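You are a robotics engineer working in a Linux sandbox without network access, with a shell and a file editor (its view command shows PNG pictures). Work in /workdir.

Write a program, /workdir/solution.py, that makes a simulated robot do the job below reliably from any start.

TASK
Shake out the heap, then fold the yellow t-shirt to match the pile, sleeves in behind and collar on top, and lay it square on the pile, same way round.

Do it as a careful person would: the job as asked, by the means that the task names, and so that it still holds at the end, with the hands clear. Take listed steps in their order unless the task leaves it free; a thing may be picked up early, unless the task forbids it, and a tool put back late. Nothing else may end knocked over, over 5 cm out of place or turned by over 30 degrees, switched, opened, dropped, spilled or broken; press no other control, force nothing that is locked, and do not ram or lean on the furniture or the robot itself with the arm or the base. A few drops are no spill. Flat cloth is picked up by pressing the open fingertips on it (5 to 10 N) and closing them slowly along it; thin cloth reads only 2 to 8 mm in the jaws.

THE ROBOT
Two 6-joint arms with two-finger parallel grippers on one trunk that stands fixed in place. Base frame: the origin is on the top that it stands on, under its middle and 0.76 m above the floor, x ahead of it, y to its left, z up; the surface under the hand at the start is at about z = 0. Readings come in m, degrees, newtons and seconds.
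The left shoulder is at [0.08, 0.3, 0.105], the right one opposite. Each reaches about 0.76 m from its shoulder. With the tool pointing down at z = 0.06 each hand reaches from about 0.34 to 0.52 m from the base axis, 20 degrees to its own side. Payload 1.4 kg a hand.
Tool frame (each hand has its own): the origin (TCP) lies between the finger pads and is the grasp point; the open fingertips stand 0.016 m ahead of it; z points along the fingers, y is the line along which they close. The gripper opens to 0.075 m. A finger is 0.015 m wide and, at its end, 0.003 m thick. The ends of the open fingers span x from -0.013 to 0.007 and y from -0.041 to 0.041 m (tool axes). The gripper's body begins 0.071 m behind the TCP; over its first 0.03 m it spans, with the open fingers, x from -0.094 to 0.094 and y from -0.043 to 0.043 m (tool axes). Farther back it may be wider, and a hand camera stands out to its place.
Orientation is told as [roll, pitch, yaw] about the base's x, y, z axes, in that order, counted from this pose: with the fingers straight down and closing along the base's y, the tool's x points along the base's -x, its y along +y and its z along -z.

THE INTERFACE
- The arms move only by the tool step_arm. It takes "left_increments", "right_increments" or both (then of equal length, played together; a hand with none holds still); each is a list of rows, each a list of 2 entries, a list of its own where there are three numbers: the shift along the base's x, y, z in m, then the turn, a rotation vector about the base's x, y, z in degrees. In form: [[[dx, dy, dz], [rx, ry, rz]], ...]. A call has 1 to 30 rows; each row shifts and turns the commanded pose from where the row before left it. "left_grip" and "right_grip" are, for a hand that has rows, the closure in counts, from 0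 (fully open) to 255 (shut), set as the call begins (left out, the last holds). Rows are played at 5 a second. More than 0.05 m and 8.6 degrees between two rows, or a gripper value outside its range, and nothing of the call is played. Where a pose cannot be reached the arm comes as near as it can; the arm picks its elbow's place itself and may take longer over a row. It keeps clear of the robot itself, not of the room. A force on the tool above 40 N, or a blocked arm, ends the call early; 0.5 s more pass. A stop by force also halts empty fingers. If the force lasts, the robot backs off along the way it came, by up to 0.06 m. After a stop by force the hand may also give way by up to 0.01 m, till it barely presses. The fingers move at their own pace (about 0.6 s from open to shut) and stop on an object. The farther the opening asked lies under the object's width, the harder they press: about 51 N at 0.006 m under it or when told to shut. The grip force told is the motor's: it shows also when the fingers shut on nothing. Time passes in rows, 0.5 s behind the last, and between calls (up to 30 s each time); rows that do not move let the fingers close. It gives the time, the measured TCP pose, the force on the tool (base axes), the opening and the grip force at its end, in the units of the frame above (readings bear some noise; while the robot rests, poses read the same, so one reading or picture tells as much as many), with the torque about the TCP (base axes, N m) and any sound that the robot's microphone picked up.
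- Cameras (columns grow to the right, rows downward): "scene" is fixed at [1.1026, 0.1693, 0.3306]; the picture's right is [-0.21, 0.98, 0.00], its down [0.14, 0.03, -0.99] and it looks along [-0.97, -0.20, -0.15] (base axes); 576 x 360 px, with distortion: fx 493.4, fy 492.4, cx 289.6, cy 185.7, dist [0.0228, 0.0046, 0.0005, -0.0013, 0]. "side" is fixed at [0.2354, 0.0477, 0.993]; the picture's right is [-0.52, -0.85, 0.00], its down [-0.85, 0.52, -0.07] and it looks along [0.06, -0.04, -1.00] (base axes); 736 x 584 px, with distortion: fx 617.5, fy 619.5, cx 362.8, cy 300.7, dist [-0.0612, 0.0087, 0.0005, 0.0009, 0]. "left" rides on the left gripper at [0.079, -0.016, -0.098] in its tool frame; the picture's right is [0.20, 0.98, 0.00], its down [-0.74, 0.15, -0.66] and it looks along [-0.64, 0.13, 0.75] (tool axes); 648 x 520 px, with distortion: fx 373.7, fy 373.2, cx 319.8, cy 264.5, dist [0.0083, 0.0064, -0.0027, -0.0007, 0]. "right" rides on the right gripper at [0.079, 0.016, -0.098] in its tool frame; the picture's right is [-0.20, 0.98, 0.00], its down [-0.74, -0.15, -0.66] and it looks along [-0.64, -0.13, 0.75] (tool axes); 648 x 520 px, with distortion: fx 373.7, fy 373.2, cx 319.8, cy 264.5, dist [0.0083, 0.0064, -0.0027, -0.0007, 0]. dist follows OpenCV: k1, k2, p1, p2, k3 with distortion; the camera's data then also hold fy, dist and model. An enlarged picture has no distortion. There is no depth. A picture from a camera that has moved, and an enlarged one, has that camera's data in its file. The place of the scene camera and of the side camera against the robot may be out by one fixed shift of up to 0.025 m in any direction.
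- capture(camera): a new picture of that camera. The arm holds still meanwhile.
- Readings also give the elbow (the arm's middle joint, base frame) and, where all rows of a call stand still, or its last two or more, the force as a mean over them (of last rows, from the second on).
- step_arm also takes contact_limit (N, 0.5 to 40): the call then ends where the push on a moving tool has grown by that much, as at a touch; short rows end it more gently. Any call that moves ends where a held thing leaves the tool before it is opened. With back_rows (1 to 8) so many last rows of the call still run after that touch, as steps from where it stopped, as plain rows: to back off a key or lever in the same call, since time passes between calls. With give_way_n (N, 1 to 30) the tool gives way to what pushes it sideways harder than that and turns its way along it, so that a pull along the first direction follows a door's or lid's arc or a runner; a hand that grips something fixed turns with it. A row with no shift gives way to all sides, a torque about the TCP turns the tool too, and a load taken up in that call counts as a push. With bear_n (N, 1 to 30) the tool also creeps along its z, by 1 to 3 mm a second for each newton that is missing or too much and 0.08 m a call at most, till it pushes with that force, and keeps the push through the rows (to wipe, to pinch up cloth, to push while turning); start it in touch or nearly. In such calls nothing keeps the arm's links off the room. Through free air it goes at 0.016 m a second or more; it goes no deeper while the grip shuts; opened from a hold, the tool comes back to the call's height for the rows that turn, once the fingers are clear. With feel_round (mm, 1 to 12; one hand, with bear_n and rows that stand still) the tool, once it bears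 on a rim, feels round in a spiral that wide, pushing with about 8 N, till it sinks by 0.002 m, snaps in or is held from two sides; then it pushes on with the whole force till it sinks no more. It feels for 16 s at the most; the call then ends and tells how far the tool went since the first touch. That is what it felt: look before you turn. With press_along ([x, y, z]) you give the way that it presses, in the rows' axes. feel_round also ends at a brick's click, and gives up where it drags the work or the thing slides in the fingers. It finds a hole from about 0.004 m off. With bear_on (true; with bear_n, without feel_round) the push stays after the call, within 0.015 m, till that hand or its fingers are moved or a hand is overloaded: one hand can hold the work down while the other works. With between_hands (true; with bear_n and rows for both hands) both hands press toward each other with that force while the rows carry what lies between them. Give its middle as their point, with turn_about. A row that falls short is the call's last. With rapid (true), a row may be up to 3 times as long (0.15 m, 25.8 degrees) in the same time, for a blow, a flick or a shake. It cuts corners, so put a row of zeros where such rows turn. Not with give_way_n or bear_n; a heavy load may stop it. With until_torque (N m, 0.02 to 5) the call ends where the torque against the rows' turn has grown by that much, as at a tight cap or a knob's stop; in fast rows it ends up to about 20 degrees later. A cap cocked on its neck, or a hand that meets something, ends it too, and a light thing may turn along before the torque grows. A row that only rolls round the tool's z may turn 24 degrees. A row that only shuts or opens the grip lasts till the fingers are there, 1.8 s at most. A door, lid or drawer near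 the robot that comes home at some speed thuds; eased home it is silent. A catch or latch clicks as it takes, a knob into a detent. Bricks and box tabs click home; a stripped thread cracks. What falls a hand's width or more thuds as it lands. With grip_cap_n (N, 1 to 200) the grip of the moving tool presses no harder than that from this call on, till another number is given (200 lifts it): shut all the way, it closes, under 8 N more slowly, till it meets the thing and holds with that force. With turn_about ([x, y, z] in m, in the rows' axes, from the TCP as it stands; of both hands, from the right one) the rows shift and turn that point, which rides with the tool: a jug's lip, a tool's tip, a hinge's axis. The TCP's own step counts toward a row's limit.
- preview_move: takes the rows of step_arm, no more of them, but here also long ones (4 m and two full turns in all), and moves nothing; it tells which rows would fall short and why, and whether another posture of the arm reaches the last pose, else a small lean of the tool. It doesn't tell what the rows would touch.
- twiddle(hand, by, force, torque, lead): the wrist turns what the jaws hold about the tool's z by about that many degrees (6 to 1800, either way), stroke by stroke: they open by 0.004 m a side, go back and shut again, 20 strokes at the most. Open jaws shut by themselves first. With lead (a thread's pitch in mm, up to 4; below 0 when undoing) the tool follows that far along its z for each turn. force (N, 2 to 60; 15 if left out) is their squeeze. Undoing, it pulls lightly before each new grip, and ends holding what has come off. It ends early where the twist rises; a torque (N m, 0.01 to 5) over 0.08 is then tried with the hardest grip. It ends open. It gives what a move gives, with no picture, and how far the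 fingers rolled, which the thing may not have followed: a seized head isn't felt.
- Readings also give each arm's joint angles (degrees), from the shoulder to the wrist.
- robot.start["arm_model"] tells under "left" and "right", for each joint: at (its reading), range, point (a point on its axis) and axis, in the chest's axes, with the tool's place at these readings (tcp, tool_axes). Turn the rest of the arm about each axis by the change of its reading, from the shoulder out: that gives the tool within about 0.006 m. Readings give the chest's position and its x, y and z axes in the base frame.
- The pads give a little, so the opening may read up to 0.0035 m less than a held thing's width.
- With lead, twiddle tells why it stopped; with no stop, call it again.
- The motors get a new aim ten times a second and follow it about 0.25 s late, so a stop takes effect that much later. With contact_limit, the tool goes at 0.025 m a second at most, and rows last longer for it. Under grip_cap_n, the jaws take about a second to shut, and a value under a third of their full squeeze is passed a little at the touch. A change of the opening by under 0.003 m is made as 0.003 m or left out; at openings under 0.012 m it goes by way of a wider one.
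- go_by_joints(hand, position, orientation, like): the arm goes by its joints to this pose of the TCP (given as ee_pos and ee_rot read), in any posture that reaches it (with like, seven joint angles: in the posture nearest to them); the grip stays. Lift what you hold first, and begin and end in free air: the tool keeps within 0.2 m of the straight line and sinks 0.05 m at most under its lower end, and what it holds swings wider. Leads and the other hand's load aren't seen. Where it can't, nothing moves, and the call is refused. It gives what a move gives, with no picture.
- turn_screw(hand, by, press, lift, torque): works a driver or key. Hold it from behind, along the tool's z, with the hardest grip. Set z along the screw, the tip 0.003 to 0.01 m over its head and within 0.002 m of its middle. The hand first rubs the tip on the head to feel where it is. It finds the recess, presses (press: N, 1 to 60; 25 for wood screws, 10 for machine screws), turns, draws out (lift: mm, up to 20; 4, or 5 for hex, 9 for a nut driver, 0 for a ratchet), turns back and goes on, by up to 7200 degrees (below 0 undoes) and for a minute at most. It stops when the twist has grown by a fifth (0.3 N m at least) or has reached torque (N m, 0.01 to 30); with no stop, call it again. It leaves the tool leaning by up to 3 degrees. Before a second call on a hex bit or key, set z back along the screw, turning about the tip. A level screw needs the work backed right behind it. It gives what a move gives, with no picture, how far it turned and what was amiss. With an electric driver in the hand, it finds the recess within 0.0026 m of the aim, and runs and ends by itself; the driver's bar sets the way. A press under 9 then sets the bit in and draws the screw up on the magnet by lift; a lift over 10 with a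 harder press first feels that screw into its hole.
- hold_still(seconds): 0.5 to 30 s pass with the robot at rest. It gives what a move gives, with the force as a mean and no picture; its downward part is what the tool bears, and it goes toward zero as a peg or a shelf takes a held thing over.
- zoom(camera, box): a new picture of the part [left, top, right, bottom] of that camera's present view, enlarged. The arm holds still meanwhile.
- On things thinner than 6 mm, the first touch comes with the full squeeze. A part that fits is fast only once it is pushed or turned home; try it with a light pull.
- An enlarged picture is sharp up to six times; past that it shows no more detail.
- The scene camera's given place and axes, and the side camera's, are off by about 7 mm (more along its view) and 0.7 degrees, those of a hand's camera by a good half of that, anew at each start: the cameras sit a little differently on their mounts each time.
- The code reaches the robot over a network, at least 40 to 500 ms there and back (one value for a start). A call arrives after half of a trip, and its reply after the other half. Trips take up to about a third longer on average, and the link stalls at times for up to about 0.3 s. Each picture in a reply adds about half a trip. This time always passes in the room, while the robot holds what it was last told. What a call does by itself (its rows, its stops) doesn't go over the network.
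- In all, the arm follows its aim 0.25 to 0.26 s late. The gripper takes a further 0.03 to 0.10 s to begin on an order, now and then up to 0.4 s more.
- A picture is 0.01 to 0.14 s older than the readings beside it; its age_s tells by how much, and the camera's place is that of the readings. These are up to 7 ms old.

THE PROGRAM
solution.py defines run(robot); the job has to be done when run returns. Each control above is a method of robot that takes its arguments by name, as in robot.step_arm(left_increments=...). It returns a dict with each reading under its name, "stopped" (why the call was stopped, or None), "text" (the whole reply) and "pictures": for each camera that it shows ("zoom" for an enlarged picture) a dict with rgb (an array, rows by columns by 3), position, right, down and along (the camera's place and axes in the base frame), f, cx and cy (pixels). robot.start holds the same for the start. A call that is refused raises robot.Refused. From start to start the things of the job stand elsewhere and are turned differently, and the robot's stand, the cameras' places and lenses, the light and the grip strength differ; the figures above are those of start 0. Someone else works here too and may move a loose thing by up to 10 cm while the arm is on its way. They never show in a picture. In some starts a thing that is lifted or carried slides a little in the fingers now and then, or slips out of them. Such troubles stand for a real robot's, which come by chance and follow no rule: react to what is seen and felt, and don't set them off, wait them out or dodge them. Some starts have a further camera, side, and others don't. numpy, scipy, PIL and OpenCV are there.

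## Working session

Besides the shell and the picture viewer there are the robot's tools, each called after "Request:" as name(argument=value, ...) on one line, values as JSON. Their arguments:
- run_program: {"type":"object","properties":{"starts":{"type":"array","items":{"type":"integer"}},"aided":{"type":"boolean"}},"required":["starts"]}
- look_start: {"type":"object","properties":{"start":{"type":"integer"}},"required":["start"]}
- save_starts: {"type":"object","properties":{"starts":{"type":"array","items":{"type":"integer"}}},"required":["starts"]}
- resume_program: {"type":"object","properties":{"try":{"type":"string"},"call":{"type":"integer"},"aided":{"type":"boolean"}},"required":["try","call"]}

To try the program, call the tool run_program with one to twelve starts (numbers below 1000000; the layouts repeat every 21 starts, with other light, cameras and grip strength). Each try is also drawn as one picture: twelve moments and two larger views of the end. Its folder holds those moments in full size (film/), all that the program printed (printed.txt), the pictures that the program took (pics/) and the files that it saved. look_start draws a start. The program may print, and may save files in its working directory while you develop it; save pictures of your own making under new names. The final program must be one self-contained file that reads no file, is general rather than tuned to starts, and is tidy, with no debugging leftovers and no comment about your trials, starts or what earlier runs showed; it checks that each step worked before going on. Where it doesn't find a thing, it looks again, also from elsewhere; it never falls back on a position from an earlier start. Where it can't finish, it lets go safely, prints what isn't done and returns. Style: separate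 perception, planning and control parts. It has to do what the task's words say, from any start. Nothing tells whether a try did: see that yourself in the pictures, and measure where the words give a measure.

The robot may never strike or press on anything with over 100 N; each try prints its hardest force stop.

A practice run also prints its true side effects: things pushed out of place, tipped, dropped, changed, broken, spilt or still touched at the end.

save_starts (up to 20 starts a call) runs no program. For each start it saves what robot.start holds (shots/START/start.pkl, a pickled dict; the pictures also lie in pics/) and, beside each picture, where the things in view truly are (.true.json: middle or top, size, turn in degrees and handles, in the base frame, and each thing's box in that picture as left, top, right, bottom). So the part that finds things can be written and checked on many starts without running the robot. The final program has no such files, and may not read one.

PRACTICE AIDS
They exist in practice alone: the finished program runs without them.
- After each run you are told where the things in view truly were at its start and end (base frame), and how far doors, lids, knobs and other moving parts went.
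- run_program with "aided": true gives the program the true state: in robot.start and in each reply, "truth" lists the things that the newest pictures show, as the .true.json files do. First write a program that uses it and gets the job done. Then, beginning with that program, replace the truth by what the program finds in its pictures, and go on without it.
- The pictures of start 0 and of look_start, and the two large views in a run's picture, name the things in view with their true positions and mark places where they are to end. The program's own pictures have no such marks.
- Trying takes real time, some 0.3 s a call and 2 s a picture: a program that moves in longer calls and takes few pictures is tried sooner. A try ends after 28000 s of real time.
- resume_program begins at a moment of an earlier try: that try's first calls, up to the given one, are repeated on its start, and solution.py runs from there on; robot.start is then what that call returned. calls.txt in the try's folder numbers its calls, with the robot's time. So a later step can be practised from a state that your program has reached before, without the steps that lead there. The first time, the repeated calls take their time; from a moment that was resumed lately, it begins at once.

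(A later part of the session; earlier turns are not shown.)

```bash
cd /workdir/dev; cat src/c_planning.py
```

```text
# ======================================================================================
# Planning
# ======================================================================================
# A waypoint is (x, y, z, heading, tilt, roll) of the fingertips. A leg is one hand's waypoints from
# its grip to where it lets go; a path is a leg in small steps, with two more before it and after it.

# One pinch with one or both hands and what follows it. aloft: what is done at the paths' top;
# rides: the paths belong to the cloth, and go along if it is found a little off; z: where its edges end;
# thick: the least that the fingers should then hold; flips: whether it turns the shirt over.
Move = namedtuple("Move", "paths opening aloft rides z thick flips", defaults=[0, False])
GO_ON, REST, SHAKE, AIM = range(4)

GRIP, RELEASE = 2, -3                       # where a path takes the cloth and where it lets go
HOVER, ARM_GAP, FEASIBLE = 0.05, 0.03, 9
LAY_X = 0.15
FAR_REACH = ((0.12, 0.18, 0.25, 0.31, 0.38), (0.778, 0.776, 0.762, 0.738, 0.705))   # by height
ASLANT, SPLAY = 40, 30
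TWO_LAYERS = 0.003

# Halving: where the hands take the shirt, and their way down as (u, z, lean).
WAIST, WAIST_HALF, WAIST_BITE = 0.222, 0.112, 0.034
HALVING = ((-0.02, 0.24, 5), (-0.005, 0.205, 10), (0.07, 0.16, 15), (0.15, 0.08, 20), (0.195, 0.035, 25), (0.212, 0.014, 25))

# Wrapping: where the hands take the halved shirt and leave it, and their way down as (distance across
# the pile from where they leave it, distance toward the collar, height over the pile, lean).
# Where the arms cannot go the whole distance across, they lead by a share of what is missing further up.
FLANK_U, FLANK_HALF, FLANK_LINE, FLANK_END, FLANK_BITE = 0.1225, 0.07, 0.087, 0.07, 0.055
WRAPPING = ((-0.02, 0.028, 0.335, 30), (0.03, 0.028, 0.27, 30), (0.09, 0.028, 0.205, 30), (0.185, 0.028, 0.165, 30),
            (0.185, 0.028, 0.135, 30), (0.135, 0.016, 0.095, 30), (0.055, 0.004, 0.05, 40), (0, 0.004, 0.021, 45))
LEAD = 0.55
AIM_GAIN, AIM_LIMITS = 0.7, np.array([(0.035, 0.025), (0.03, 0.06), (0.03, 0.06)])

# How two hands take an edge of the open shirt. inset: from the given places, toward each other;
# margin: how far within the edge the outer fingertip stands; turn: the heading against the way into
# the cloth; slack: how much nearer the hands then come.
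Hold = namedtuple("Hold", "inset opening margin turn slack")
BY_TOP, BY_SLEEVES = Hold(0, 0.04, 0.01, 0, 0.01), Hold(0, 0.036, -0.002, 0, 0.004)
BY_HEM = Hold(0.018, 0.044, -0.008, 80, -0.004)

COLLAR_FIRST = BODY_FILLING[::3] * (1, 1.2)   # the room that the open shirt needs, from its near edge
HEM_FIRST = (SHIRT_LENGTH, 0) - COLLAR_FIRST


def way(xy, z, heading, tilt=0.0, roll=0.0):
    return vec(xy[0], xy[1], z, heading, tilt, roll)


def waypoint_of(xy, z, turn, heading):
    """The waypoint of a tool that is turned so from straight down, with its heading counted near this one."""
    yaw, pitch, roll = Rotation.from_matrix(turn).as_euler("ZYX", degrees=True)
    return way(xy, z, heading + wrap(yaw - heading), -pitch, roll)


def pointing(xy, z, toward, lean, heading):
    """The waypoint of a tool with this heading that is then leant toward a direction."""
    return waypoint_of(xy, z, about(2, toward) @ about(1, -lean) @ about(2, heading - toward), heading)


def pose_of(waypoint):
    return Pose(waypoint[:3], attitude(*waypoint[3:]))


def raised(waypoint, by):
    return waypoint + vec(0, 0, by, 0, 0, 0)


def backed(hand, waypoint, up):
    """The waypoint raised, and moved away from the arm's foot if it is close to it."""
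    out = max(up - HOVER, 0) * np.clip((0.26 - norm(waypoint[:2] - BASE[hand])) / 0.1, 0, 1)
    return waypoint + way(out * unit(bearing(hand, waypoint)), up, 0)


def withdrawn(hand, waypoint, up):
    """The waypoint raised, and drawn back out of the cloth the way that the fingers lean."""
    return backed(hand, waypoint - way(0.03 * pose_of(waypoint).rot[:2, 2], 0, 0), up)


def heading_for(hand, place, heading):
    """The same heading, counted so that the wrist reaches it without passing its stop."""
    return bearing(hand, place) + wrap(heading - bearing(hand, place))


def level_grip(hand, place, heading, slack, z=0.0, wished_tilt=0.0):
    """The waypoint that sets both fingertips on a place with about this heading, and its cost."""
    turn, tilt = np.meshgrid(np.arange(-slack, slack + 1, 5), np.arange(-40, 41, 2))
    heading = heading_for(hand, place, heading) + turn
    rot = attitude(heading, tilt)
    cost = (np.abs(tilt - wished_tilt) + 1.2 * np.abs(turn) + 0.1 * np.abs(heading - bearing(hand, place))
            + 25 * sum(strain(hand, at(place, z + up), rot) for up in (0, 0.03)))
    best = np.unravel_index(cost.argmin(), cost.shape)
    return way(place, z, heading[best], tilt[best]), cost[best]


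def paced(legs, step):
    """The hands' legs, filled in so that no step is longer than this or turns by much."""
    legs = np.array(list(legs.values()))
    paths = [legs[:, 0]]
    for start, end in zip(legs.swapaxes(0, 1), legs.swapaxes(0, 1)[1:]):
        count = math.ceil(max(norm((end - start)[:, :3]).max() / step, norm((end - start)[:, 3:]).max() / 8, 0.1))
        paths += list(np.linspace(start, end, count + 1)[1:])
    return np.stack(paths, 1)


def trouble(hands, paths, room):
    """For each moment of the hands' paths, how badly the arms are strained, or in each other's or the pile's way."""
    total, arms = 0, []
    for hand, path in zip(hands, paths):
        tip, rot = path[..., :3], attitude(*np.moveaxis(path[..., 3:], -1, 0))
        arms.append(balls(hand, tip, rot))
        stretched = np.interp(tip[..., 2], (0.02, 0.08), (44, 28)) - joints_for(hand, tip, rot)[0][..., 2]
        gripper, radii = arms[-1][..., -len(ARM_BALLS[-1]):, :], BALL_RADII[-len(ARM_BALLS[-1]):]
        on_pile = np.minimum(0.015 - sample(room.pile, gripper[..., :2]), PILE_TOP - gripper[..., 2]) + radii
        total = (total + strain(hand, tip, rot) ** 2 + np.maximum(stretched / 2, 0) ** 2
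                 + (np.maximum(200 * on_pile, 0) ** 2).sum(-1))
    if len(arms) == 2:
        gaps = norm(arms[0][..., None, :] - arms[1][..., None, :, :]) - BALL_RADII[:, None] - BALL_RADII
        total = total + (np.maximum(300 * (ARM_GAP - gaps), 0) ** 2
                         + np.maximum(60 * (2 * ARM_GAP - gaps), 0) ** 2).sum((-1, -2))
    return total


def suited(legs, step, room, slack=8):
    """Paths along the legs, with the tools turned and leant as little as keeps them out of trouble, and
    what that costs. The fingertips stay level at the grip, and turn there by about the slack at most."""
    wished = np.array([[backed(hand, path[0], 0.13), backed(hand, path[0], HOVER), *path,
                        withdrawn(hand, path[-1], 0.04), withdrawn(hand, path[-1], 0.11)]
                       for hand, path in zip(legs, paced(legs, step))])
    hands, count = wished.shape[:2]
    weights = np.tile((0.03, 0.02, 0.02), (count, 1))
    weights[GRIP] = 1.5 / slack, 0.03, 2
    probes = np.vstack([np.zeros(3 * hands), 0.05 * np.eye(3 * hands)]).reshape(-1, hands, 1, 3).swapaxes(0, 1)

    def changed(turns):
        return np.concatenate([np.zeros_like(turns), turns], -1)

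    def cost(x):
        turns = x.reshape(hands, count, 3)
        troubles = trouble(legs, wished[:, None] + changed(turns[:, None] + probes), room)
        slope = (troubles[1:] - troubles[0]).reshape(hands, 3, count).swapaxes(1, 2) / 0.05
        bend = np.diff(turns, axis=1)
        return (troubles[0].sum() + ((weights * turns) ** 2).sum() + 0.02 * (bend ** 2).sum(),
                (slope + 2 * weights ** 2 * turns - 0.04 * np.diff(bend, axis=1, prepend=0, append=0)).ravel())

    size = hands * count * 3
    best = optimize.minimize(cost, np.zeros(size), jac=True, method="L-BFGS-B", bounds=[(-80, 80)] * size,
                             options={"maxiter": 80, "ftol": 1e-4})
    paths = wished + changed(best.x.reshape(hands, count, 3))
    return dict(zip(legs, paths)), best.fun / count + math.sqrt(trouble(legs, paths, room).max())


def best_paths(options, step, room, slack=8):
    """The paths for the best of some (cost, legs), or None if the arms can follow none of them."""
    best = (math.inf, None)
    for cost, legs in sorted(options, key=lambda option: option[0]):
        if cost + 2.5 < best[0]:
            paths, effort = suited(legs, step, room, slack)
            if effort < FEASIBLE and cost + effort < best[0]:
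                best = (cost + effort, paths)
    return best[1]


def standing_by(hand, path):
    """A pose in which an idle hand keeps clear of the other arm on its path."""
    other = balls(OTHER_HAND[hand], path[:, :3], attitude(*path[:, 3:].T))
    poses = [links(hand, LOOK_JOINTS[hand] + (SIDE[hand] * out, 0, -up, 0, 0, 0))[-1] for out, up in ((0, 0), (10, 35))]
    return max(poses, key=lambda pose: min(clearance(balls(hand, *pose), other).min(), 0.08))


def viewpoint(hand, target, distance):
    """A pose from which the hand's camera looks as steeply as it can at a point, between the fingers."""
    heading, spin, slant = (g.ravel() for g in np.meshgrid(np.arange(0, 360, 10), np.arange(-180, 180, 15),
                                                           np.arange(0, 51, 5)))
    rots = about(2, heading) @ about(1, -slant) @ about(2, spin) @ attitude(0, -CAMERA_SLANT)
    sight = rots @ about(1, -CAMERA_SLANT) @ vec(0, 0, 1)
    tips = target - distance * sight - rots @ CAMERA
    q = joints_for(hand, tips, rots)[0]
    cost = (slant + 25 * strain(hand, tips, rots, 0.11) + 0.05 * np.abs(q - LOOK_JOINTS[hand]).sum(1)
            + 1000 * np.maximum(0.11 - tips[:, 2], 0))
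    return Pose(tips[cost.argmin()], rots[cost.argmin()]), cost.min()


def awkward(hand, places):
    """How badly a hand gets at places on the table: too near its foot or the post, or too far."""
    reach = norm(places - BASE[hand])
    return ((np.maximum(0.2 - reach, 0) / 0.02) ** 2 + (np.maximum(reach - 0.56, 0) / 0.06) ** 2
            + (np.maximum(0.18 - norm(places - POST), 0) / 0.02) ** 2)


def roomiest(room, footprint, wished, handled):
    """The frame near the wished one in which a footprint lies best on the free table, with the
    places that the hands must get at (hand, u, t) clear of the pile and well in reach."""
    best = (math.inf, wished)
    shifts = np.stack(np.meshgrid(np.arange(-0.06, 0.061, 0.01), np.arange(-0.16, 0.161, 0.01)), -1).reshape(-1, 2)
    for turn in range(-30, 31, 3):
        frame = Frame(wished.origin, wished.angle + turn)
        cost = 10 * room.hazard(frame.world(footprint) + shifts[:, None]).mean(1)
        cost += (turn / 45) ** 2 + ((shifts / (0.08, 0.2)) ** 2).sum(1)
        for hand, *place in handled:
            places = frame.world(place) + shifts
            cost += awkward(hand, places) + room.cramped(places)
        if cost.min() < best[0]:
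            best = (cost.min(), Frame(frame.origin + shifts[cost.argmin()], frame.angle))
    return best[1]


def bite(scene, place, heading, opening, room=None, margin=0.01):
    """The place nearest to this one where both open fingertips stand on the cloth by the margin, and
    on the room's free table if that is given."""
    places = place + (np.moveaxis(np.indices((61, 61)), 0, -1).reshape(-1, 2) - 30) * CELL
    depth = np.minimum(*(sample(scene.depth, places + side * opening / 2 * unit(heading + 90)) for side in (1, -1)))
    cost = norm(places - place) + 5 * np.maximum(margin - depth, 0)
    return places[(cost + (~room.free(places) if room else 0)).argmin()]


def plan_draw(scene, room, corners, favoured, aloft):
    """Lifts the shirt by one of its corners, rather by one in the favoured direction, and draws it out
    across the table."""
    strip = filling([(0, -0.06), (0.1, -0.08), (0.47, -0.08), (0.47, 0.09), (0.1, 0.09), (0, 0.03)], 0.02)
    lay = roomiest(room, strip, Frame((0.32, -0.235), 90), [("right", 0, 0), ("right", 0.1, 0.06), ("left", 0.38, 0.085)])
    middle, top, near, end = lay.world([(0.3, 0), (0.46, 0), (0.05, 0), (0, 0)])
    options = []
    for corner in corners:
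        along, across = sorted(corner.edges, key=lambda e: abs(wrap(e - angle_of(scene.centre - corner.place))))
        place = corner.place + 0.015 * unit(along) + 0.022 * unit(across)
        if not (room.ground(place) or room.free(place[None])[0]):
            continue
        for hand, turn in (("right", 0), ("left", 180)):
            grip, cost = level_grip(hand, place, along + turn, 40, room.ground(place))
            heading = heading_for(hand, end, lay.angle + turn)
            leg = [grip, raised(grip, 0.025), way((place + middle) / 2, 0.3, (grip[3] + heading) / 2)]
            leg += [pointing(xy, highest(hand, xy, z), bearing(hand, xy), 84, heading) for xy, z in ((middle, 0.55), (top, 0.5))]
            leg += [way(near, 0.07, heading), way(end, 0.015, heading)]
            merit = corner.merit + (place - scene.centre) @ favoured - cost / 150 - 0.2 * (hand == "left")
            options.append((-10 * merit, {hand: leg}))
    paths = best_paths(options, 0.049, room, 20)
    return paths and Move(paths, 0.04, aloft, False, CLOTH_Z)


def widened(scene, hem):
    """The hem's ends, taken round its corners where these are blunt."""
    frame = Frame(hem.ends.mean(0), angle_of(hem.ends[0] - hem.ends[1]) - 90)
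    u, t = frame.local(scene.border).T
    wished = max(norm(hem.ends[0] - hem.ends[1]), 0.29) / 2
    return np.array([scene.border[(np.minimum(side * t, wished) - 0.5 * u - (u > 0.03)).argmax()] for side in (1, -1)])


def flank_edges(scene, hem):
    """For each side of a shirt that lies at full length: its shoulder's end and its hem's corner, and the
    angle at which to lay it down so that the hands get at the hem next. The handier side comes first."""
    frame = Frame(hem.ends.mean(0), angle_of(hem.ends[0] - hem.ends[1]) - 90)
    border = frame.local(scene.border)
    left, right = sorted((np.array([scene.border[norm(border - (border[:, 0].max() - 0.05, side * 0.16)).argmin()], end])
                          for side, end in zip((1, -1), hem.ends)), key=lambda places: -places[:, 1].mean())
    return [(left, 25), (right, -25)][::1 if frame.axes[0].prod() > 0 else -1]


def outer_ends(scene, room, inward, bias, run):
    """Places near the two ends of the edge from which the cloth lies in this direction, so far along that
    edge from its corners: left and right, looking into the cloth. The bias is how much more a corner
    counts for lying far back than far aside."""
    frame, border = Frame(scene.centre, inward), scene.border[room.free(scene.border)]
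    if not len(border):
        border = scene.border
    return np.array([border_place(scene, border[(frame.local(border) @ (-bias, side)).argmax()],
                                  vec(-0.5, -side) @ frame.axes, run) for side in (1, -1)])


def end_edges(scene, room):
    """Pairs of places near the ends of the shirt's near edge, where its sleeves lie once it is drawn out."""
    ends = outer_ends(scene, room, 0, 0.7, 0.035)
    return [ends, ends + (0.02, 0), outer_ends(scene, room, 0, 0.7, 0.07)]


def sleeve_edges(scene, room, down, halved):
    """Pairs of places on the sleeves or the shoulders of a shirt whose hem or crease lies in this direction.
    A halved shirt has the hem's corners under its shoulders, so only its sleeves' very ends will do."""
    if halved:
        return [outer_ends(scene, room, down, 0.05, 0)]
    wide = norm(np.subtract(*outer_ends(scene, room, down, 0.5, 0))) > 0.36
    return [outer_ends(scene, room, down, 0.5, run) for run in (0.03 * wide, 0.06)]


def tip_edges(scene, room):
    """The shirt's farthest tip with each end of its near edge, the longer pair first. If the ends are
    opposite corners of the shirt, these are neighbouring ones."""
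    ends = end_edges(scene, room)[0]
    tip = scene.border[(scene.border @ unit(angle_of(ends[0] - ends[1]) - 90)).argmax()]
    return [np.array([tip, end]) for end in sorted(ends, key=lambda end: -norm(end - tip))]


def edge_grips(scene, room, edges, hold, least):
    """The two hands' grips at places of the shirt's edge, the left hand's and the right one's, and half
    the distance at which they then hold it. None if they cannot get at them or that is under the least."""
    across = angle_of(edges[0] - edges[1]) - 90
    inset = hold.inset * np.interp(norm(edges[0] - edges[1]), (0.25, 0.29), (0.6, 1))
    grips = {}
    for hand, edge in zip(HANDS, edges):
        edge = edge + inset * unit(across - SIDE[hand] * 90)
        heading = level_grip(hand, edge, across - SIDE[hand] * hold.turn, 60)[0][3]
        grips[hand] = level_grip(hand, bite(scene, edge, heading, hold.opening, room, hold.margin), heading, 10)[0]
    half = (norm(grips["left"][:2] - grips["right"][:2]) - hold.slack) / 2
    if half < least or abs(wrap(across)) > 125 or not room.free([grip[:2] for grip in grips.values()]).all():
        return None
    return grips, half


def below_collar(half):
    """How far below the collar's tips hands hold the top edge, at this distance from its middle."""
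    return 0.014 + np.interp(half, *np.array(TOP_EDGE + SLEEVE[1:3]).T[::-1])


def station(lay, half, choose, radius):
    """Where along a frame the least, the mean or the most of the hands' reaches, as chosen, is the radius."""
    return min(np.arange(0.1, 0.65, 0.005), key=lambda u: abs(
        choose([norm(lay.world((u, SIDE[hand] * half)) - BASE[hand]) for hand in HANDS]) - radius))


def plan_shake(scene, room, edges, hold, angle=0):
    """Lifts the shirt by two places of an edge, shakes it out and draws it onto the table toward the
    robot, at about this angle. None if the hands cannot get at the places."""
    found = edge_grips(scene, room, edges, hold, 0.098)
    if found is None:
        return None
    grips, half = found
    if hold == BY_HEM:
        depth, footprint, later, last_leans = 0.012, HEM_FIRST, (0.4, 0.085), (15, 15)
    else:
        depth, footprint, later, last_leans = below_collar(half), COLLAR_FIRST, (0.42, 0.13), (6, -15)
    handled = [(hand, u, SIDE[hand] * t) for hand in HANDS for u, t in ((depth, half), (WAIST, 0.1), later)]
    lay = roomiest(room, footprint, Frame((0.35, 0), angle).ahead(LAY_X - 0.35), handled)
    hanging = SHIRT_LENGTH - depth + 0.025
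    aloft = station(lay, half, min, 0.37)
    far = station(lay, half, max, SHOULDER[0] + math.sqrt((FULL_REACH - 0.015) ** 2 - (hanging - SHOULDER[1]) ** 2))
    stations = ((aloft - 0.03, 0.25, 35), (aloft, 0.5, 84), (far, hanging, 84), (depth + 0.13, 0.13, last_leans[0]),
                (depth + 0.025, 0.065, last_leans[1]), (depth, 0.014, last_leans[1]))
    legs = {hand: [grip, raised(grip, 0.025)]
            + [pointing(lay.world((u, SIDE[hand] * half)), z, lay.angle, lean, lay.angle - SIDE[hand] * hold.turn)
               for u, z, lean in stations] for hand, grip in grips.items()}
    paths = best_paths([(0, legs)], 0.047, room, 20)
    flips = bool((scene.centre - edges[0]) @ unit(angle_of(edges[0] - edges[1]) - 90) < 0)
    return paths and Move(paths, hold.opening, SHAKE, False, CLOTH_Z, flips=flips)


def reaching(hand, place, z, heading, lean):
    """The waypoint of a tool with this heading that leans as wished (a vector on the table, in
    degrees), and besides away from the arm's foot by as much as the arm needs to get there."""
    leans = lean + np.arange(0, 130, 4)[:, None] * unit(bearing(hand, place))
    toward, amount = np.degrees(np.arctan2(leans[:, 1], leans[:, 0])), np.minimum(norm(leans), 84)
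    q = joints_for(hand, at(place, z), about(2, toward) @ about(1, -amount) @ attitude(heading - toward))[0]
    best = (np.minimum(q[:, 2], 42) + np.minimum(80 - np.abs(q[:, 3]), 0) - 0.01 * np.arange(len(leans))).argmax()
    return pointing(place, z, toward[best], amount[best], heading)


def between(start, end):
    """Frames from one to another, both included, that turn by little from each to the next."""
    twist = wrap(end.angle - start.angle)
    return [Frame(start.origin + share * (end.origin - start.origin), start.angle + share * twist)
            for share in np.linspace(0, 1, 2 + int(abs(twist) / 30))]


def within_reach(places, z, back):
    """The hands' places at a height, shifted so that neither is too near its arm's foot or too far. Low
    down they only give way in the direction back, and only in that does one go a little without the other."""
    nearest = np.interp(z, (0.25, 0.32, 0.38), (0.17, 0.21, 0.225))
    farthest = np.interp(z, *FAR_REACH)
    shifts = {hand: np.zeros(2) for hand in HANDS}
    for hand in 4 * HANDS * int(z > 0.12):
        place = places[hand] + shifts[hand]
        reach, outward = norm(place - BASE[hand]), unit(bearing(hand, place))
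        shifts[hand] += (np.clip(reach, nearest, farthest) - reach) * outward if z > 0.25 else (
            back * max(reach - farthest, 0) * max(-outward @ back, 0))
        alone = np.clip((shifts[hand] - shifts[OTHER_HAND[hand]]) @ back, -0.03, 0.03)
        shifts[OTHER_HAND[hand]] = shifts[hand] - alone * back
    return {hand: places[hand] + shifts[hand] for hand in HANDS}


def plan_pair(room, source, half, stations):
    """Paths that take the cloth at two places abreast of a frame, so far from its middle line, and bring
    that frame through stations: (frame, height, the fingers' lean toward its back). None if the arms cannot."""
    if not room.free(source.world([(0, half), (0, -half)])).all():
        return None
    splay = SPLAY * (0.13 - half) / 0.085

    def leg(hand, side, turn):
        def places(frame):
            return {hand: frame.world((0, side * half)), OTHER_HAND[hand]: frame.world((0, -side * half))}

        heading = heading_for(hand, places(source)[hand], source.angle + turn)
        onward = [reaching(hand, within_reach(places(frame), z, frame.axes[0])[hand], z,
                           heading + wrap(frame.angle - source.angle), vec(-lean, -side * splay) @ frame.axes)
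                  for frame, z, lean in stations]
        grip = level_grip(hand, places(source)[hand], heading, 15, 0, np.clip(onward[0][4], -30, 30))[0]
        return np.array([grip, raised(grip, 0.025)] + onward)

    options = []
    for side in (1, -1):
        for legs in itertools.product(*([leg(hand, side * SIDE[hand], turn) for turn in (90, -90)] for hand in HANDS)):
            options.append((np.sqrt(trouble(HANDS, np.array(legs), room)).mean(), dict(zip(HANDS, legs))))
    options.sort(key=lambda option: option[0])
    return best_paths([(0, legs) for rough, legs in options[:3] if rough < min(options[0][0] + 30, 60)], 0.035, room, 12)


def plan_halve(room, laid, goal):
    """Takes the open shirt at two places across its middle, lifts it till both halves hang, and draws it
    down onto the table, ends first, so that it lies at the goal with its lower half behind."""
    source = laid.frame.ahead(WAIST)
    stations = [(source.ahead(-0.05), 0.11, 0)]
    stations += [(frame, HALVING[0][1], 5) for frame in between(source.ahead(-0.15), goal.ahead(HALVING[0][0]))]
    stations += [(goal.ahead(u), z, lean) for u, z, lean in HALVING[1:]]
    halves = np.arange(min(WAIST_HALF, laid.waist - 0.022), 0.06, -0.005)
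    half = next((t for t in halves if room.free(source.world([(0, t), (0, -t)])).all()), 0.06)
    paths = plan_pair(room, source, half, stations)
    return paths and Move(paths, WAIST_BITE, REST, True, HALVED_Z)


def flank(frame, side, t):
    """The frame on a halved shirt's side fold, so far from its middle line, that looks outward."""
    return Frame(frame.world((FLANK_U, side * t)), frame.angle + side * 90)


def near_side(pile):
    """The side of the pile that faces the robot."""
    return min((1, -1), key=lambda side: norm(flank(pile, side, 0.1).origin))


def plan_wrap(room, halved, pile):
    """Takes the halved shirt on the line of one side's fold and lifts it till it hangs. Lays the other
    side on the pile, the body back over that, and the held side behind the body as it comes down."""
    side = near_side(pile)
    source = flank(halved.frame, side, FLANK_LINE)
    farthest = flank(pile, side, FLANK_END - max(WRAPPING)[0]).world([(0, FLANK_HALF), (0, -FLANK_HALF)])
    missing = max(min(max(norm(farthest[::order] - list(BASE.values()))) for order in (1, -1)) - max(FAR_REACH[1]), 0)
    for share in (1, 0.75, 0.5):
        down = [(flank(pile.ahead(-u), side, FLANK_END - share * (d + LEAD * missing * (z > 0.2))), PILE_TOP + z, lean)
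                for d, u, z, lean in WRAPPING]
        stations = [(source.ahead(-0.05), 0.11, 0), (source.ahead(-0.12), 0.26, 10)]
        stations += [(frame, *down[0][1:]) for frame in between(source.ahead(-0.14), down[0][0])] + down[1:]
        paths = plan_pair(room, source, FLANK_HALF, stations)
        if paths:
            return Move(paths, FLANK_BITE, AIM, False, PILE_TOP + FOLDED_Z, TWO_LAYERS)
    return None


def halves_of(*edges):
    """The mean of what is seen in each half of some edges. The other half's stands in for a hidden one."""
    seen = [half[np.isfinite(half)] for half in np.split(np.array(edges), 2, axis=1)]
    return vec(*(half.mean() if len(half) > 2 else np.concatenate(seen + [[0]]).mean() for half in seen))


def corrected(aim, overhangs):
    """The aim for laying the shirt once more, after it came down with these overhangs. An aim is three
    shifts (along the pile, toward the near side): of the whole way down, and of its upper part alone
    for the hand at the collar's end and for the one at the crease."""
    far_ahead, near_ahead = halves_of(overhangs.crease, overhangs.crease, -overhangs.collar)
    whole = vec(-near_ahead, -overhangs.neck)
    across = 2 * (halves_of(overhangs.far - 0.004) - whole[1])
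    across = across.mean() + np.clip(across - across.mean(), -0.012, 0.012)
    change = np.vstack([whole, np.c_[[2 * (near_ahead - far_ahead)] * 2, across]])
    return np.clip(aim + AIM_GAIN * change, -AIM_LIMITS, AIM_LIMITS)


def aimed(paths, room, pile, aim):
    """The hands' way down onto the pile, shifted by as much of an aim as the arms allow."""
    axes, planned = pile.axes * [[1], [near_side(pile)]], np.array(list(paths.values()))
    shifts = np.zeros_like(planned)
    for path, shift in zip(planned, shifts):
        upper = np.interp(path[:, 2] - PILE_TOP, (0.06, 0.13), (0, 1))[:, None]
        shift[:, :2] = (aim[0] + upper * aim[2 if pile.local(path[-1, :2])[0] > FLANK_U else 1]) @ axes
    for i, tips in enumerate((planned + shifts).swapaxes(0, 1)):
        reached = within_reach(dict(zip(paths, tips[:, :2])), tips[0, 2], axes[1])
        shifts[:, i, :2] = [reached[hand] - path[i, :2] for hand, path in paths.items()]
    shares = np.linspace(1, 0, 5)
    troubles = trouble(paths, planned[:, None] + shares[:, None, None] * shifts[:, None], room)
    share = ndimage.minimum_filter1d(shares[(troubles < troubles[-1] + 20).argmax(0)], 3)
    return dict(zip(paths, planned + share[:, None] * shifts))


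def parted(paths):
    """The hands' paths up to the end of their highest stretch, and from there on."""
    heights = next(iter(paths.values()))[:, 2]
    top = np.flatnonzero(heights > heights.max() - 0.001)[-1]
    return ({hand: path[part] for hand, path in paths.items()} for part in (slice(top + 1), slice(top, None)))


def backward(paths):
    return {hand: path[-2::-1] for hand, path in paths.items()}


def halving_place(room, laid):
    """A frame for the halved shirt on the table, aslant so that the hands get at either side's fold."""
    angle = 180 - ASLANT if abs(wrap(laid.frame.angle)) > 90 else ASLANT
    footprint = filling(mirrored([(0, 0.1), (0.05, 0.2), (FOLDED_LENGTH, 0.17)]), 0.02)
    handled = [(hand, FLANK_U + end * FLANK_HALF, side * FLANK_LINE) for hand in HANDS for side in (1, -1) for end in (1, -1)]
    return roomiest(room, footprint, Frame((0.36, 0), angle).ahead(-0.12), handled)
```

```bash
cd /workdir/dev; cat src/d_control.py; cat src/z_hooks.py; cat build.py; cat exps/w4.py
```

```text
# ======================================================================================
# Control
# ======================================================================================

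STILL = [[0, 0, 0], [0, 0, 0]]
LIGHT, FIRM, PINCH_DEPTH, EMPTY = 6, 8, 0.008, 0.0008
STROKE = (0.03, 0, -0.07)


class Unfinished(Exception):
    """The job cannot be carried on."""


class Arms:
    """Moves the two arms and keeps their latest readings."""

    def __init__(self, robot):
        self.robot, self.reading = robot, robot.start

    def pose(self, hand):
        rot = Rotation.from_euler("xyz", self.reading[hand + "_ee_rot"], degrees=True).as_matrix() @ DOWN
        return Pose(np.array(self.reading[hand + "_ee_pos"]) + rot @ TIP, rot)

    def time(self):
        return self.reading["time_s"]

    def opening(self, hand):
        return self.reading[hand + "_grip_width"]

    def holding(self, hands, thick=0):
        return all(self.opening(hand) > max(thick, EMPTY) for hand in hands)

    def step(self, rows, opening=None, **options):
        """Plays rows for one hand or both; False if something stopped them."""
        if opening is not None:
            options.update({hand + "_grip": round(255 * (1 - opening / 0.075)) for hand in rows})
        for first in range(0, len(next(iter(rows.values()))), 30):
            self.reading = self.robot.step_arm(**{hand + "_increments": rows[hand][first:first + 30]
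                                                  for hand in rows}, **options)
            if self.reading["stopped"]:
                return False
        return True

    def play(self, paths, opening=None, rapid=False, pause=0):
        """Goes through poses, one row for each unless the step to it is too long for that."""
        longest, widest = (0.11, 22) if rapid else (0.049, 8.4)
        rows = {hand: [STILL] * pause for hand in paths}
        here = {hand: self.pose(hand) for hand in paths}
        for poses in zip(*paths.values()):
            steps = {}
            for hand, pose in zip(paths, poses):
                steps[hand] = (pose.tip - pose.rot @ TIP - here[hand].tip + here[hand].rot @ TIP,
                               Rotation.from_matrix(pose.rot @ here[hand].rot.T).as_rotvec(degrees=True))
                here[hand] = pose
            count = max(1, *(math.ceil(max(norm(d) / longest, norm(w) / widest)) for d, w in steps.values()))
            for hand, (d, w) in steps.items():
                rows[hand] += [[(d / count).tolist(), (w / count).tolist()]] * count
        return self.step(rows, opening, **({"rapid": True} if rapid else {}))

    def travel(self, goals, opening=None):
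        """Goes briskly through free air to each hand's poses in turn, with the joints turning evenly."""
        paths = {hand: [] for hand in goals}
        here = {hand: self.pose(hand) for hand in goals}
        for poses in zip(*goals.values()):
            ends = {hand: (joints_for(hand, *here[hand])[0], joints_for(hand, *pose)[0])
                    for hand, pose in zip(goals, poses)}
            count = max(math.ceil(max(np.abs(b - a).max() / 15, norm(pose.tip - here[hand].tip) / 0.07))
                        for (hand, (a, b)), pose in zip(ends.items(), poses))
            for (hand, (a, b)), pose in zip(ends.items(), poses):
                lowest = min(here[hand].tip[2], pose.tip[2], 0.13)
                for q in np.linspace(a, b, count + 1)[1:-1]:
                    tip, rot = links(hand, q)[-1]
                    paths[hand].append(leant(hand, at(tip, max(tip[2], lowest)), rot))
                paths[hand].append(pose)
                here[hand] = pose
        return self.play(paths, opening, rapid=True)

    def park(self):
        """Raises both hands, shut, to where their cameras look down on the table."""
        goals = {hand: [links(hand, LOOK_JOINTS[hand])[-1]] for hand in HANDS}
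        for _ in range(2):
            away = {hand: poses for hand, poses in goals.items()
                    if norm(self.pose(hand).tip - poses[0].tip) > 0.03 or self.opening(hand) > 0.005}
            if away:
                self.travel(away, 0.0)

    def arrived(self, poses, within):
        return all(norm(self.pose(hand).tip - pose.tip) < within for hand, pose in poses.items())

    def hover(self, paths, opening):
        """Brings the open fingers over the paths' grips; False if they do not get there."""
        goals = {hand: [leant(hand, *pose_of(w)) for w in path[:GRIP]] for hand, path in paths.items()}
        over = {hand: poses[-1] for hand, poses in goals.items()}
        for hand in set(HANDS) - set(paths):
            goals[hand] = [standing_by(hand, paths[OTHER_HAND[hand]])] * GRIP
        self.travel(goals, opening)
        if not self.arrived(over, 0.03):
            self.play({hand: [pose] for hand, pose in over.items()})
        return self.arrived(over, 0.03)

    def pinch(self, grips, force):
        """Presses the fingertips on the cloth and closes them along it."""
        near = {hand: pose_of(raised(grip, 0.014)) for hand, grip in grips.items()}
        for _ in range(2):
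            self.play({hand: [pose] for hand, pose in near.items()})
            if all(norm((self.pose(hand).tip - pose.tip)[:2]) < 0.005 for hand, pose in near.items()):
                break
        for _ in range(6):
            before = {hand: self.pose(hand).tip[2] for hand in grips}
            self.step({hand: [STILL] * 4 for hand in grips}, bear_n=force, press_along=[0, 0, -1])
            if all(before[hand] - self.pose(hand).tip[2] < 0.005 for hand in grips):
                break
        self.step({hand: [[[0, 0, -PINCH_DEPTH], [0, 0, 0]]] + [STILL] * 3 for hand in grips}, 0.0)

    def carry(self, paths):
        """Carries the cloth through waypoints for as long as either hand has it; False if a hand
        loses it or does not arrive."""
        paths = {hand: [leant(hand, *pose_of(w)) for w in path] for hand, path in paths.items()}
        for _ in range(3):
            self.play(paths)
            if self.arrived({hand: path[-1] for hand, path in paths.items()}, 0.02):
                return self.holding(paths)
            if not any(self.holding([hand]) for hand in paths):
                break
            gaps = sum(norm([pose.tip for pose in path] - self.pose(hand).tip) for hand, path in paths.items())
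            paths = {hand: path[gaps.argmin():] for hand, path in paths.items()}
        return False

    def shake(self, hands):
        stroke = vec(*STROKE)
        rows = [[stroke.tolist(), [0, 0, 0]], STILL, [(-stroke).tolist(), [0, 0, 0]], STILL] * 2
        return self.step({hand: rows for hand in hands}, rapid=True) and self.holding(hands)

    def release(self, ways, bite):
        """Opens the fingers a little and draws them out of the cloth. Each hand's waypoints tell the
        way, as from the first of them."""
        paths = {}
        for hand, out in ways.items():
            start = self.pose(hand)
            paths[hand] = [start] * 3 + [leant(hand, start.tip + w[:3] - out[0, :3], attitude(*w[3:])) for w in out[1:]]
        self.play(paths, max(0.026, 0.7 * bite))
        for _ in range(2):
            if not self.arrived({hand: path[-1] for hand, path in paths.items()}, 0.04):
                self.play({hand: path[3:] for hand, path in paths.items()})


class Eyes:
    """Takes the pictures and keeps what they have taught about the room and the fixed camera."""

    def __init__(self, robot, arms):
        self.robot, self.arms = robot, arms
        self.fixed = ["side"] if "side" in robot.start["pictures"] else []
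        self.shift = np.zeros(2)
        self.shirt_place = vec(0.3, 0)
        self.room = Room()

    def view(self, camera):
        picture = self.robot.capture(camera=camera)["pictures"][camera]
        bodies = []
        for hand in HANDS:
            bodies += finger_bodies(self.arms.pose(hand), self.arms.opening(hand))
            if hand != camera:
                bodies += arm_bodies(hand, self.arms.pose(hand))
        return View(camera, picture, bodies, self.shift if camera == "side" else (0, 0))

    def look(self, z=CLOTH_Z, survey=False):
        """The table as it is now, with the hands out of the way, for cloth at this height."""
        self.arms.park()
        views = [self.view(camera) for camera in self.fixed]
        scene = Scene(views, self.shirt_place, z)
        if survey or not scene.whole():
            views = views + [self.view(hand) for hand in HANDS]
            if not survey:
                align(views, self.shirt_place, z)
            wider = Scene(views, self.shirt_place, z)
            if z < PILE_TOP:
                self.room.learn(wider)
            scene = scene if scene.whole() else wider
        if scene.shirt is None:
            raise Unfinished("the yellow t-shirt is not to be seen")
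        if z > PILE_TOP and not self.room.ground(scene.centre):
            return self.look(z - PILE_TOP)
        if z < PILE_TOP:
            self.room.learn(scene)
        self.shirt_place = scene.centre
        return scene

    def glance(self, z):
        """What the fixed camera shows past the arms as they stand."""
        return Scene([self.view(camera) for camera in self.fixed], self.shirt_place, z)

    def peer(self, target, distance):
        """The table round a point, as a hand's camera sees it from above and from so far."""
        poses = {hand: viewpoint(hand, target, distance) for hand in HANDS}
        hand = min(HANDS, key=lambda hand: poses[hand][1])
        self.arms.travel({hand: [poses[hand][0]]}, 0.075)
        views = [self.view(hand)]
        self.arms.step({hand: [STILL] * 3}, 0.0)
        views.append(self.view(hand))
        self.arms.park()
        return Scene(views, target[:2], target[2])

    def inspect(self, scene):
        """The shirt of a scene as the one camera shows it that sees the most of its outline."""
        scenes = [Scene(scene.views[:len(self.fixed)], scene.centre, scene.z)]
        if not scenes[0].whole():
            scenes.append(self.peer(at(scene.centre, scene.z), 0.3))
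        return max((s for s in scenes if s.shirt is not None), key=lambda s: s.seen.mean(), default=scene)

    def pile_sightings(self, scene):
        """Ever more laborious looks at the pile: from the fixed camera, also with the arms swung out of
        its way, and then from a hand's camera, first from afar and then from close by."""
        views = scene.views[:len(self.fixed)]
        pile = find_pile(Scene(views, self.shirt_place))
        yield pile
        if pile is not None:
            hand = min(HANDS, key=lambda hand: norm(pile.frame.origin - BASE[hand]))
            self.arms.travel({hand: [links(hand, LOOK_JOINTS[hand] * (-0.4, 1, 1, 1, 1, 1))[-1]]})
            yield find_pile(Scene(views + self.glance(CLOTH_Z).views, self.shirt_place))
            self.arms.park()
        for place in [self.room.pile_place()] + [Frame((0.1, 0), angle).world((0.45, 0)) for angle in (40, -40, 0)]:
            pile = None if place is None else find_pile(self.peer(at(place, PILE_TOP), 0.43))
            if pile is not None:
                yield find_pile(self.peer(at(pile.frame.world(FOLDED_MIDDLE), PILE_TOP), 0.24))
                yield pile

    def find_pile(self, scene):
        """The frame of the pile's top shirt."""
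        for pile in self.pile_sightings(scene):
            if pile is not None and pile.sure and pile.seen > 0.6 and pile.misfit < 0.005:
                self.room.learn_pile(pile.frame)
                return pile.frame
        raise Unfinished("the pile is not to be seen")

    def offsets(self, scene, places):
        """Where each hovering hand's camera finds the cloth, from where the scene has it, or None if
        the cloth there does not look as it did. What a wrong height may feign is left out."""
        offsets, misfits = {}, []
        for hand, place in places.items():
            view = self.view(hand)
            offset, misfit = offset_seen(scene, view, place, np.interp(norm(place - BASE[hand]), (0.4, 0.6), (0.002, 0.009)))
            sight = (place - view.position[:2]) / view.position[2]
            feigned = np.clip(offset @ sight / (1 + sight @ sight), -0.012, 0.012) * sight
            offsets[hand] = offset - feigned if misfit < 0.0085 else np.zeros(2)
            misfits.append(misfit if norm(offset) < 0.048 else 1)
        if min(misfits) > 0.007 or max(misfits) > 0.0095:
            return None
        if scene.views[0].name == "side" and scene.z == CLOTH_Z:
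            self.shift = self.shift + 0.4 * np.clip(np.mean(list(offsets.values()), 0), -0.02, 0.02)
        return offsets


# ---- development hooks (not part of the final program)
import builtins, time as _time, os as _os, pickle as _pickle, traceback as _tb
def print(*a,**k):
    with open('log.txt','a') as f: builtins.print(*a,file=f)
def _r(x,n=3):
    if isinstance(x,Frame): return (_r(x.origin),round(wrap(x.angle),1))
    if isinstance(x,np.ndarray): return np.round(x,n).tolist()
    if isinstance(x,dict): return {k:_r(v,n) for k,v in x.items()}
    if isinstance(x,(tuple,list)): return [_r(v,n) for v in x]
    if isinstance(x,(float,np.floating)): return round(float(x),4)
    return x
class _Spy:
    def __init__(s,robot): s.r=robot; s.start=robot.start; s.Refused=robot.Refused; s.n=0; s.t0=_time.time(); s.truth={}; s.t=0
    def __getattr__(s,k): return getattr(s.r,k)
    def capture(s,camera):
        r=s.r.capture(camera=camera); s.n+=1
        for t in r.get('truth') or []: s.truth[t['name']]=t
        print('[%d] pic %s'%(s.n,camera)); return r
    def step_arm(s,**k):
        l=s.r.step_arm(**k); s.n+=1; s.t=l['time_s']
        names=[f.name for f in _tb.extract_stack()]; tag=[n for n in names if n in('park','hover','pinch','carry','shake','release','peer','stroke','push')]
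        o='[%d] %-7s t=%.1f w=%.0f'%(s.n,tag[-1] if tag else '',l['time_s'],_time.time()-s.t0)
        for h in HANDS:
            if h+'_increments' in k:
                R=Rotation.from_euler('xyz',l[h+'_ee_rot'],degrees=True).as_matrix()@DOWN
                o+=' |%s%d %s %s F%s g%s'%(h[0],len(k[h+'_increments']),_r(np.array(l[h+'_ee_pos'])+R@TIP),[round(v) for v in l[h+'_ee_rot']],[round(v) for v in l[h+'_wrist_force']],l[h+'_grip_width'])
        extra=[x for x in l['text'].split('\n') if x and not x.startswith(('time_s','left_','right_','chest','left joints','right joints','stops so far'))]
        print(o.replace(', ',','),('## '+str(extra)[:400]) if extra else '',('STOPPED '+str(l['stopped'])) if l['stopped'] else ''); return l
def _watch(name,show):
    f=globals()[name]
    def g(*a,**k):
        r=f(*a,**k); print('   ',name,str(show(r,a)).replace(', ',',')); return r
    globals()[name]=g
def _mv(name):
    f=globals()[name]
    def g(*a,**k):
        t=_time.process_time(); r=f(*a,**k); m=r if r is None or isinstance(r,Move) else r[0]
        print(('    MOVE' if m else '    none'),name[5:]+('-hem' if any(x is BY_HEM for x in a) else ''),'  cpu %.1f'%(_time.process_time()-t),m and str({h[0]:_r(p[[GRIP,RELEASE]],2) for h,p in m.paths.items()}).replace(', ',','))
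        return r
    globals()[name]=g
for _n in list(globals()):
    if _n.startswith("plan_") and _n!='plan_pair': _mv(_n)
    elif _n.startswith('find_') and _n not in('find_folded','find_edges','find_neck','find_overhangs') or _n in('offset_seen','roomiest','untidiness','worst_of','corrected'): _watch(_n,lambda r,a:_r(r))
_watch('find_edges',lambda r,a:_r(r[:2]))
_watch('find_overhangs',lambda r,a:[np.nan_to_num(np.round(np.array(x)*1000),nan=99).astype(int).tolist() for x in r])
_watch('suited',lambda r,a:(list(r[0]),_r(r[1])))
_look=Eyes.look
def _look2(self,*a,**k):
    sc=_look(self,*a,**k); spy=self.robot; y=spy.truth.get('yellow t-shirt')
    print('    LOOK %d views %d area %.4f centre %s shift %s'%(spy.n,len(sc.views),sc.area,_r(sc.centre),_r(self.shift)), y and 'TRUTH c %s top %s open %s neck %s own %s'%(y['centre'],y['top_z'],y['lies_open'],y['neck'],y['own_corners']))
    im=np.zeros(MAP_SHAPE+(3,),np.uint8); best=np.zeros(MAP_SHAPE)
    for v in sc.views:
        m=np.where(v.laid(v.labels,sc.z)==UNSEEN,0,v.steepness()+(v.name=='side')); b=m>best
        im[b]=v.laid(v.rgb,sc.z,True)[b]; best[b]=m[b]
    cv2.imwrite('map_%03d.png'%spy.n,im[...,::-1]); np.savez_compressed('lab_%03d.npz'%spy.n,labels=sc.labels,z=sc.z,room=self.room.labels)
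    if spy.t>MAX_T: raise Unfinished('dev time limit')
    return sc
Eyes.look=_look2
_rel=Arms.release
def _rel2(self,hands,*a):
    spy=self.robot
    if PRE_SIDE and 'side' in spy.start['pictures']:
        v=View('side',spy.capture('side')['pictures']['side']); cv2.imwrite('pre_%03d.png'%spy.n,v.laid(v.rgb,CLOTH_Z,True)[...,::-1])
    if PRE_SCENE: spy.capture('scene')
    return _rel(self,hands,*a)
Arms.release=_rel2
_shk=Arms.shake
def _shk2(self,hands):
    r=_shk(self,hands)
    if PRE_SCENE: self.robot.capture('scene')
    return r
Arms.shake=_shk2
_cry=Arms.carry
def _cry2(self,paths):
    r=_cry(self,paths)
    if PRE_SCENE and 0.13<next(iter(paths.values()))[-1][2]<ALOFT_MAX:
        self.robot.capture('scene'); y=self.robot.truth.get('yellow t-shirt'); print('    ALOFT',y and (y['own_corners'],y['neck']))
    return r
Arms.carry=_cry2
ALOFT_MAX=0.3; PRE_SCENE=True; PRE_SIDE=False
MAX_T=300
_run=run
def run(robot):
    robot.start.setdefault('pictures',{})
    key='scene' in robot.start['pictures'] and str(robot.start['left_ee_pos'])+str(robot.start['right_ee_pos'])+str(np.round(robot.start['pictures']['scene']['position'],4).tolist())
    v=VARIANTS.get(key,{}); globals().update({k:eval(x) if isinstance(x,str) else x for k,x in v.items()}); print('variant',v,_os.getcwd())
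    spy=_Spy(robot)
    try: _run(spy)
    except Exception: print(_tb.format_exc())
    for cam in ('scene',): spy.capture(cam)
    print('END',_r({k:{a:b for a,b in t.items() if a!='box'} for k,t in spy.truth.items() if 'shirt' in k}))
"""build.py [variants.py] [exps/x.py]: dev build with hooks; build.py final: clean build"""
import sys,glob,numpy as np
from common import load
src=''.join(open(f).read() for f in sorted(glob.glob('/workdir/dev/src/[a-e]_*.py')))
if sys.argv[1:]!=['final']:
    V={}; extra=''
    for a in sys.argv[1:]:
        if a.startswith('exps/'): extra+=open(a).read(); continue
        g={}; exec(open(a).read(),g)
        for s,v in g['V'].items():
            st=load(s); V[str(st['left_ee_pos'])+str(st['right_ee_pos'])+str(np.round(st['pictures']['scene']['position'],4).tolist())]=v
        assert len(V)==len(g['V'])
    src+=open('/workdir/dev/src/z_hooks.py').read()+'VARIANTS=%r\n'%V+extra
open('/workdir/solution.py','w').write(src)
ALOFT_MAX=0; PRE_SCENE=False; REDO=False; STOP=False
def snap(spy,cam,point,radius,name):
    if cam not in spy.start['pictures']: return
    p=spy.start['pictures'][cam]; d=np.asarray(point)-p['position']; z=d@p['along']; c=np.array([d@p['right'],d@p['down']])*p['f']/z+(p['cx'],p['cy']); r=radius*p['f']/z
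    H,W=p['rgb'].shape[:2]; r=min(r,H/2-1); c=np.clip(c,r,(W-r-1,H-r-1))
    try: z=spy.r.zoom(camera=cam,box=[int(c[0]-r),int(c[1]-r),int(c[0]+r),int(c[1]+r)])['pictures']['zoom']['rgb']; spy.n+=1
    except Exception as e: print('no zoom',repr(e)[:200]); return
    cv2.imwrite('snap_%03d_%s.png'%(spy.n,name),z[...,::-1])
JOB=[None]
_gl=Eyes.glance
def _gl2(self,z):
    sc=_gl(self,z); spy=self.robot
    if z>PILE_TOP and sc.views:
        v=sc.views[0]; cv2.imwrite('hold_%03d.png'%spy.n,v.laid(v.rgb,z,True)[...,::-1]); np.savez_compressed('hlab_%03d.npz'%spy.n,labels=sc.labels,z=z); y=spy.truth.get('yellow t-shirt')
        print('    HOLD',spy.n,_r(JOB[0].pile),y and (y['top_z'],y['centre'],y['neck'],y['own_corners']))
        snap(spy,'scene',at(JOB[0].pile.world(FOLDED_MIDDLE),0.06),0.17,'hold')
        if HANDPICS:
            for h in HANDS: spy.capture(h)
    return sc
Eyes.glance=_gl2; HANDPICS=False
_ls=Job.lay_square
def _ls2(self,down):
    global MAX_T
    if STOP: MAX_T=1e9
    return _ls(self,down)
Job.lay_square=_ls2
def _ends(job,name):
    for cam in ('side','scene'): snap(job.eyes.robot,cam,at(job.pile.world(FOLDED_MIDDLE),0.05),0.17,name)
    worst_of(find_overhangs(job.scene,job.pile,near_side(job.pile)))
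_done=Job.done
def _done2(self):
    JOB[0]=self; r=_done(self)
    if self.history[-1]=='wrap':
        print('    DONE',r); _ends(self,'end')
        if REDO and self.arms.time()<MAX_T: return False
        return r or STOP
    return r
Job.done=_done2
MAX_T=262
_insp=Eyes.inspect
def _insp2(self,scene):
    sc=_insp(self,scene); im=np.zeros(MAP_SHAPE+(3,),np.uint8)
    for v in sc.views:
        b=v.laid(v.labels,sc.z)!=UNSEEN; im[b]=v.laid(v.rgb,sc.z,True)[b]
    cv2.imwrite('insp_%03d.png'%self.robot.n,im[...,::-1]); print('    INSPECT',[v.name for v in sc.views],_r(sc.seen.mean())); return sc
Eyes.inspect=_insp2

_look3=Eyes.look
def _look4(self,z=CLOTH_Z,survey=False):
    global MAX_T
    keep=MAX_T
    if z>PILE_TOP: MAX_T=1e9
    try: return _look3(self,z,survey)
    finally: MAX_T=keep
Eyes.look=_look4
_do_perform=Job.perform
def _perform2(self,name,move):
    JOB[0]=self; print('    PERFORM',name,'back_up',self.back_up,'t %.0f'%self.arms.time())
    if self.arms.time()>MAX_T: raise Unfinished('dev time limit')
    return _do_perform(self,name,move)
Job.perform=_perform2
```

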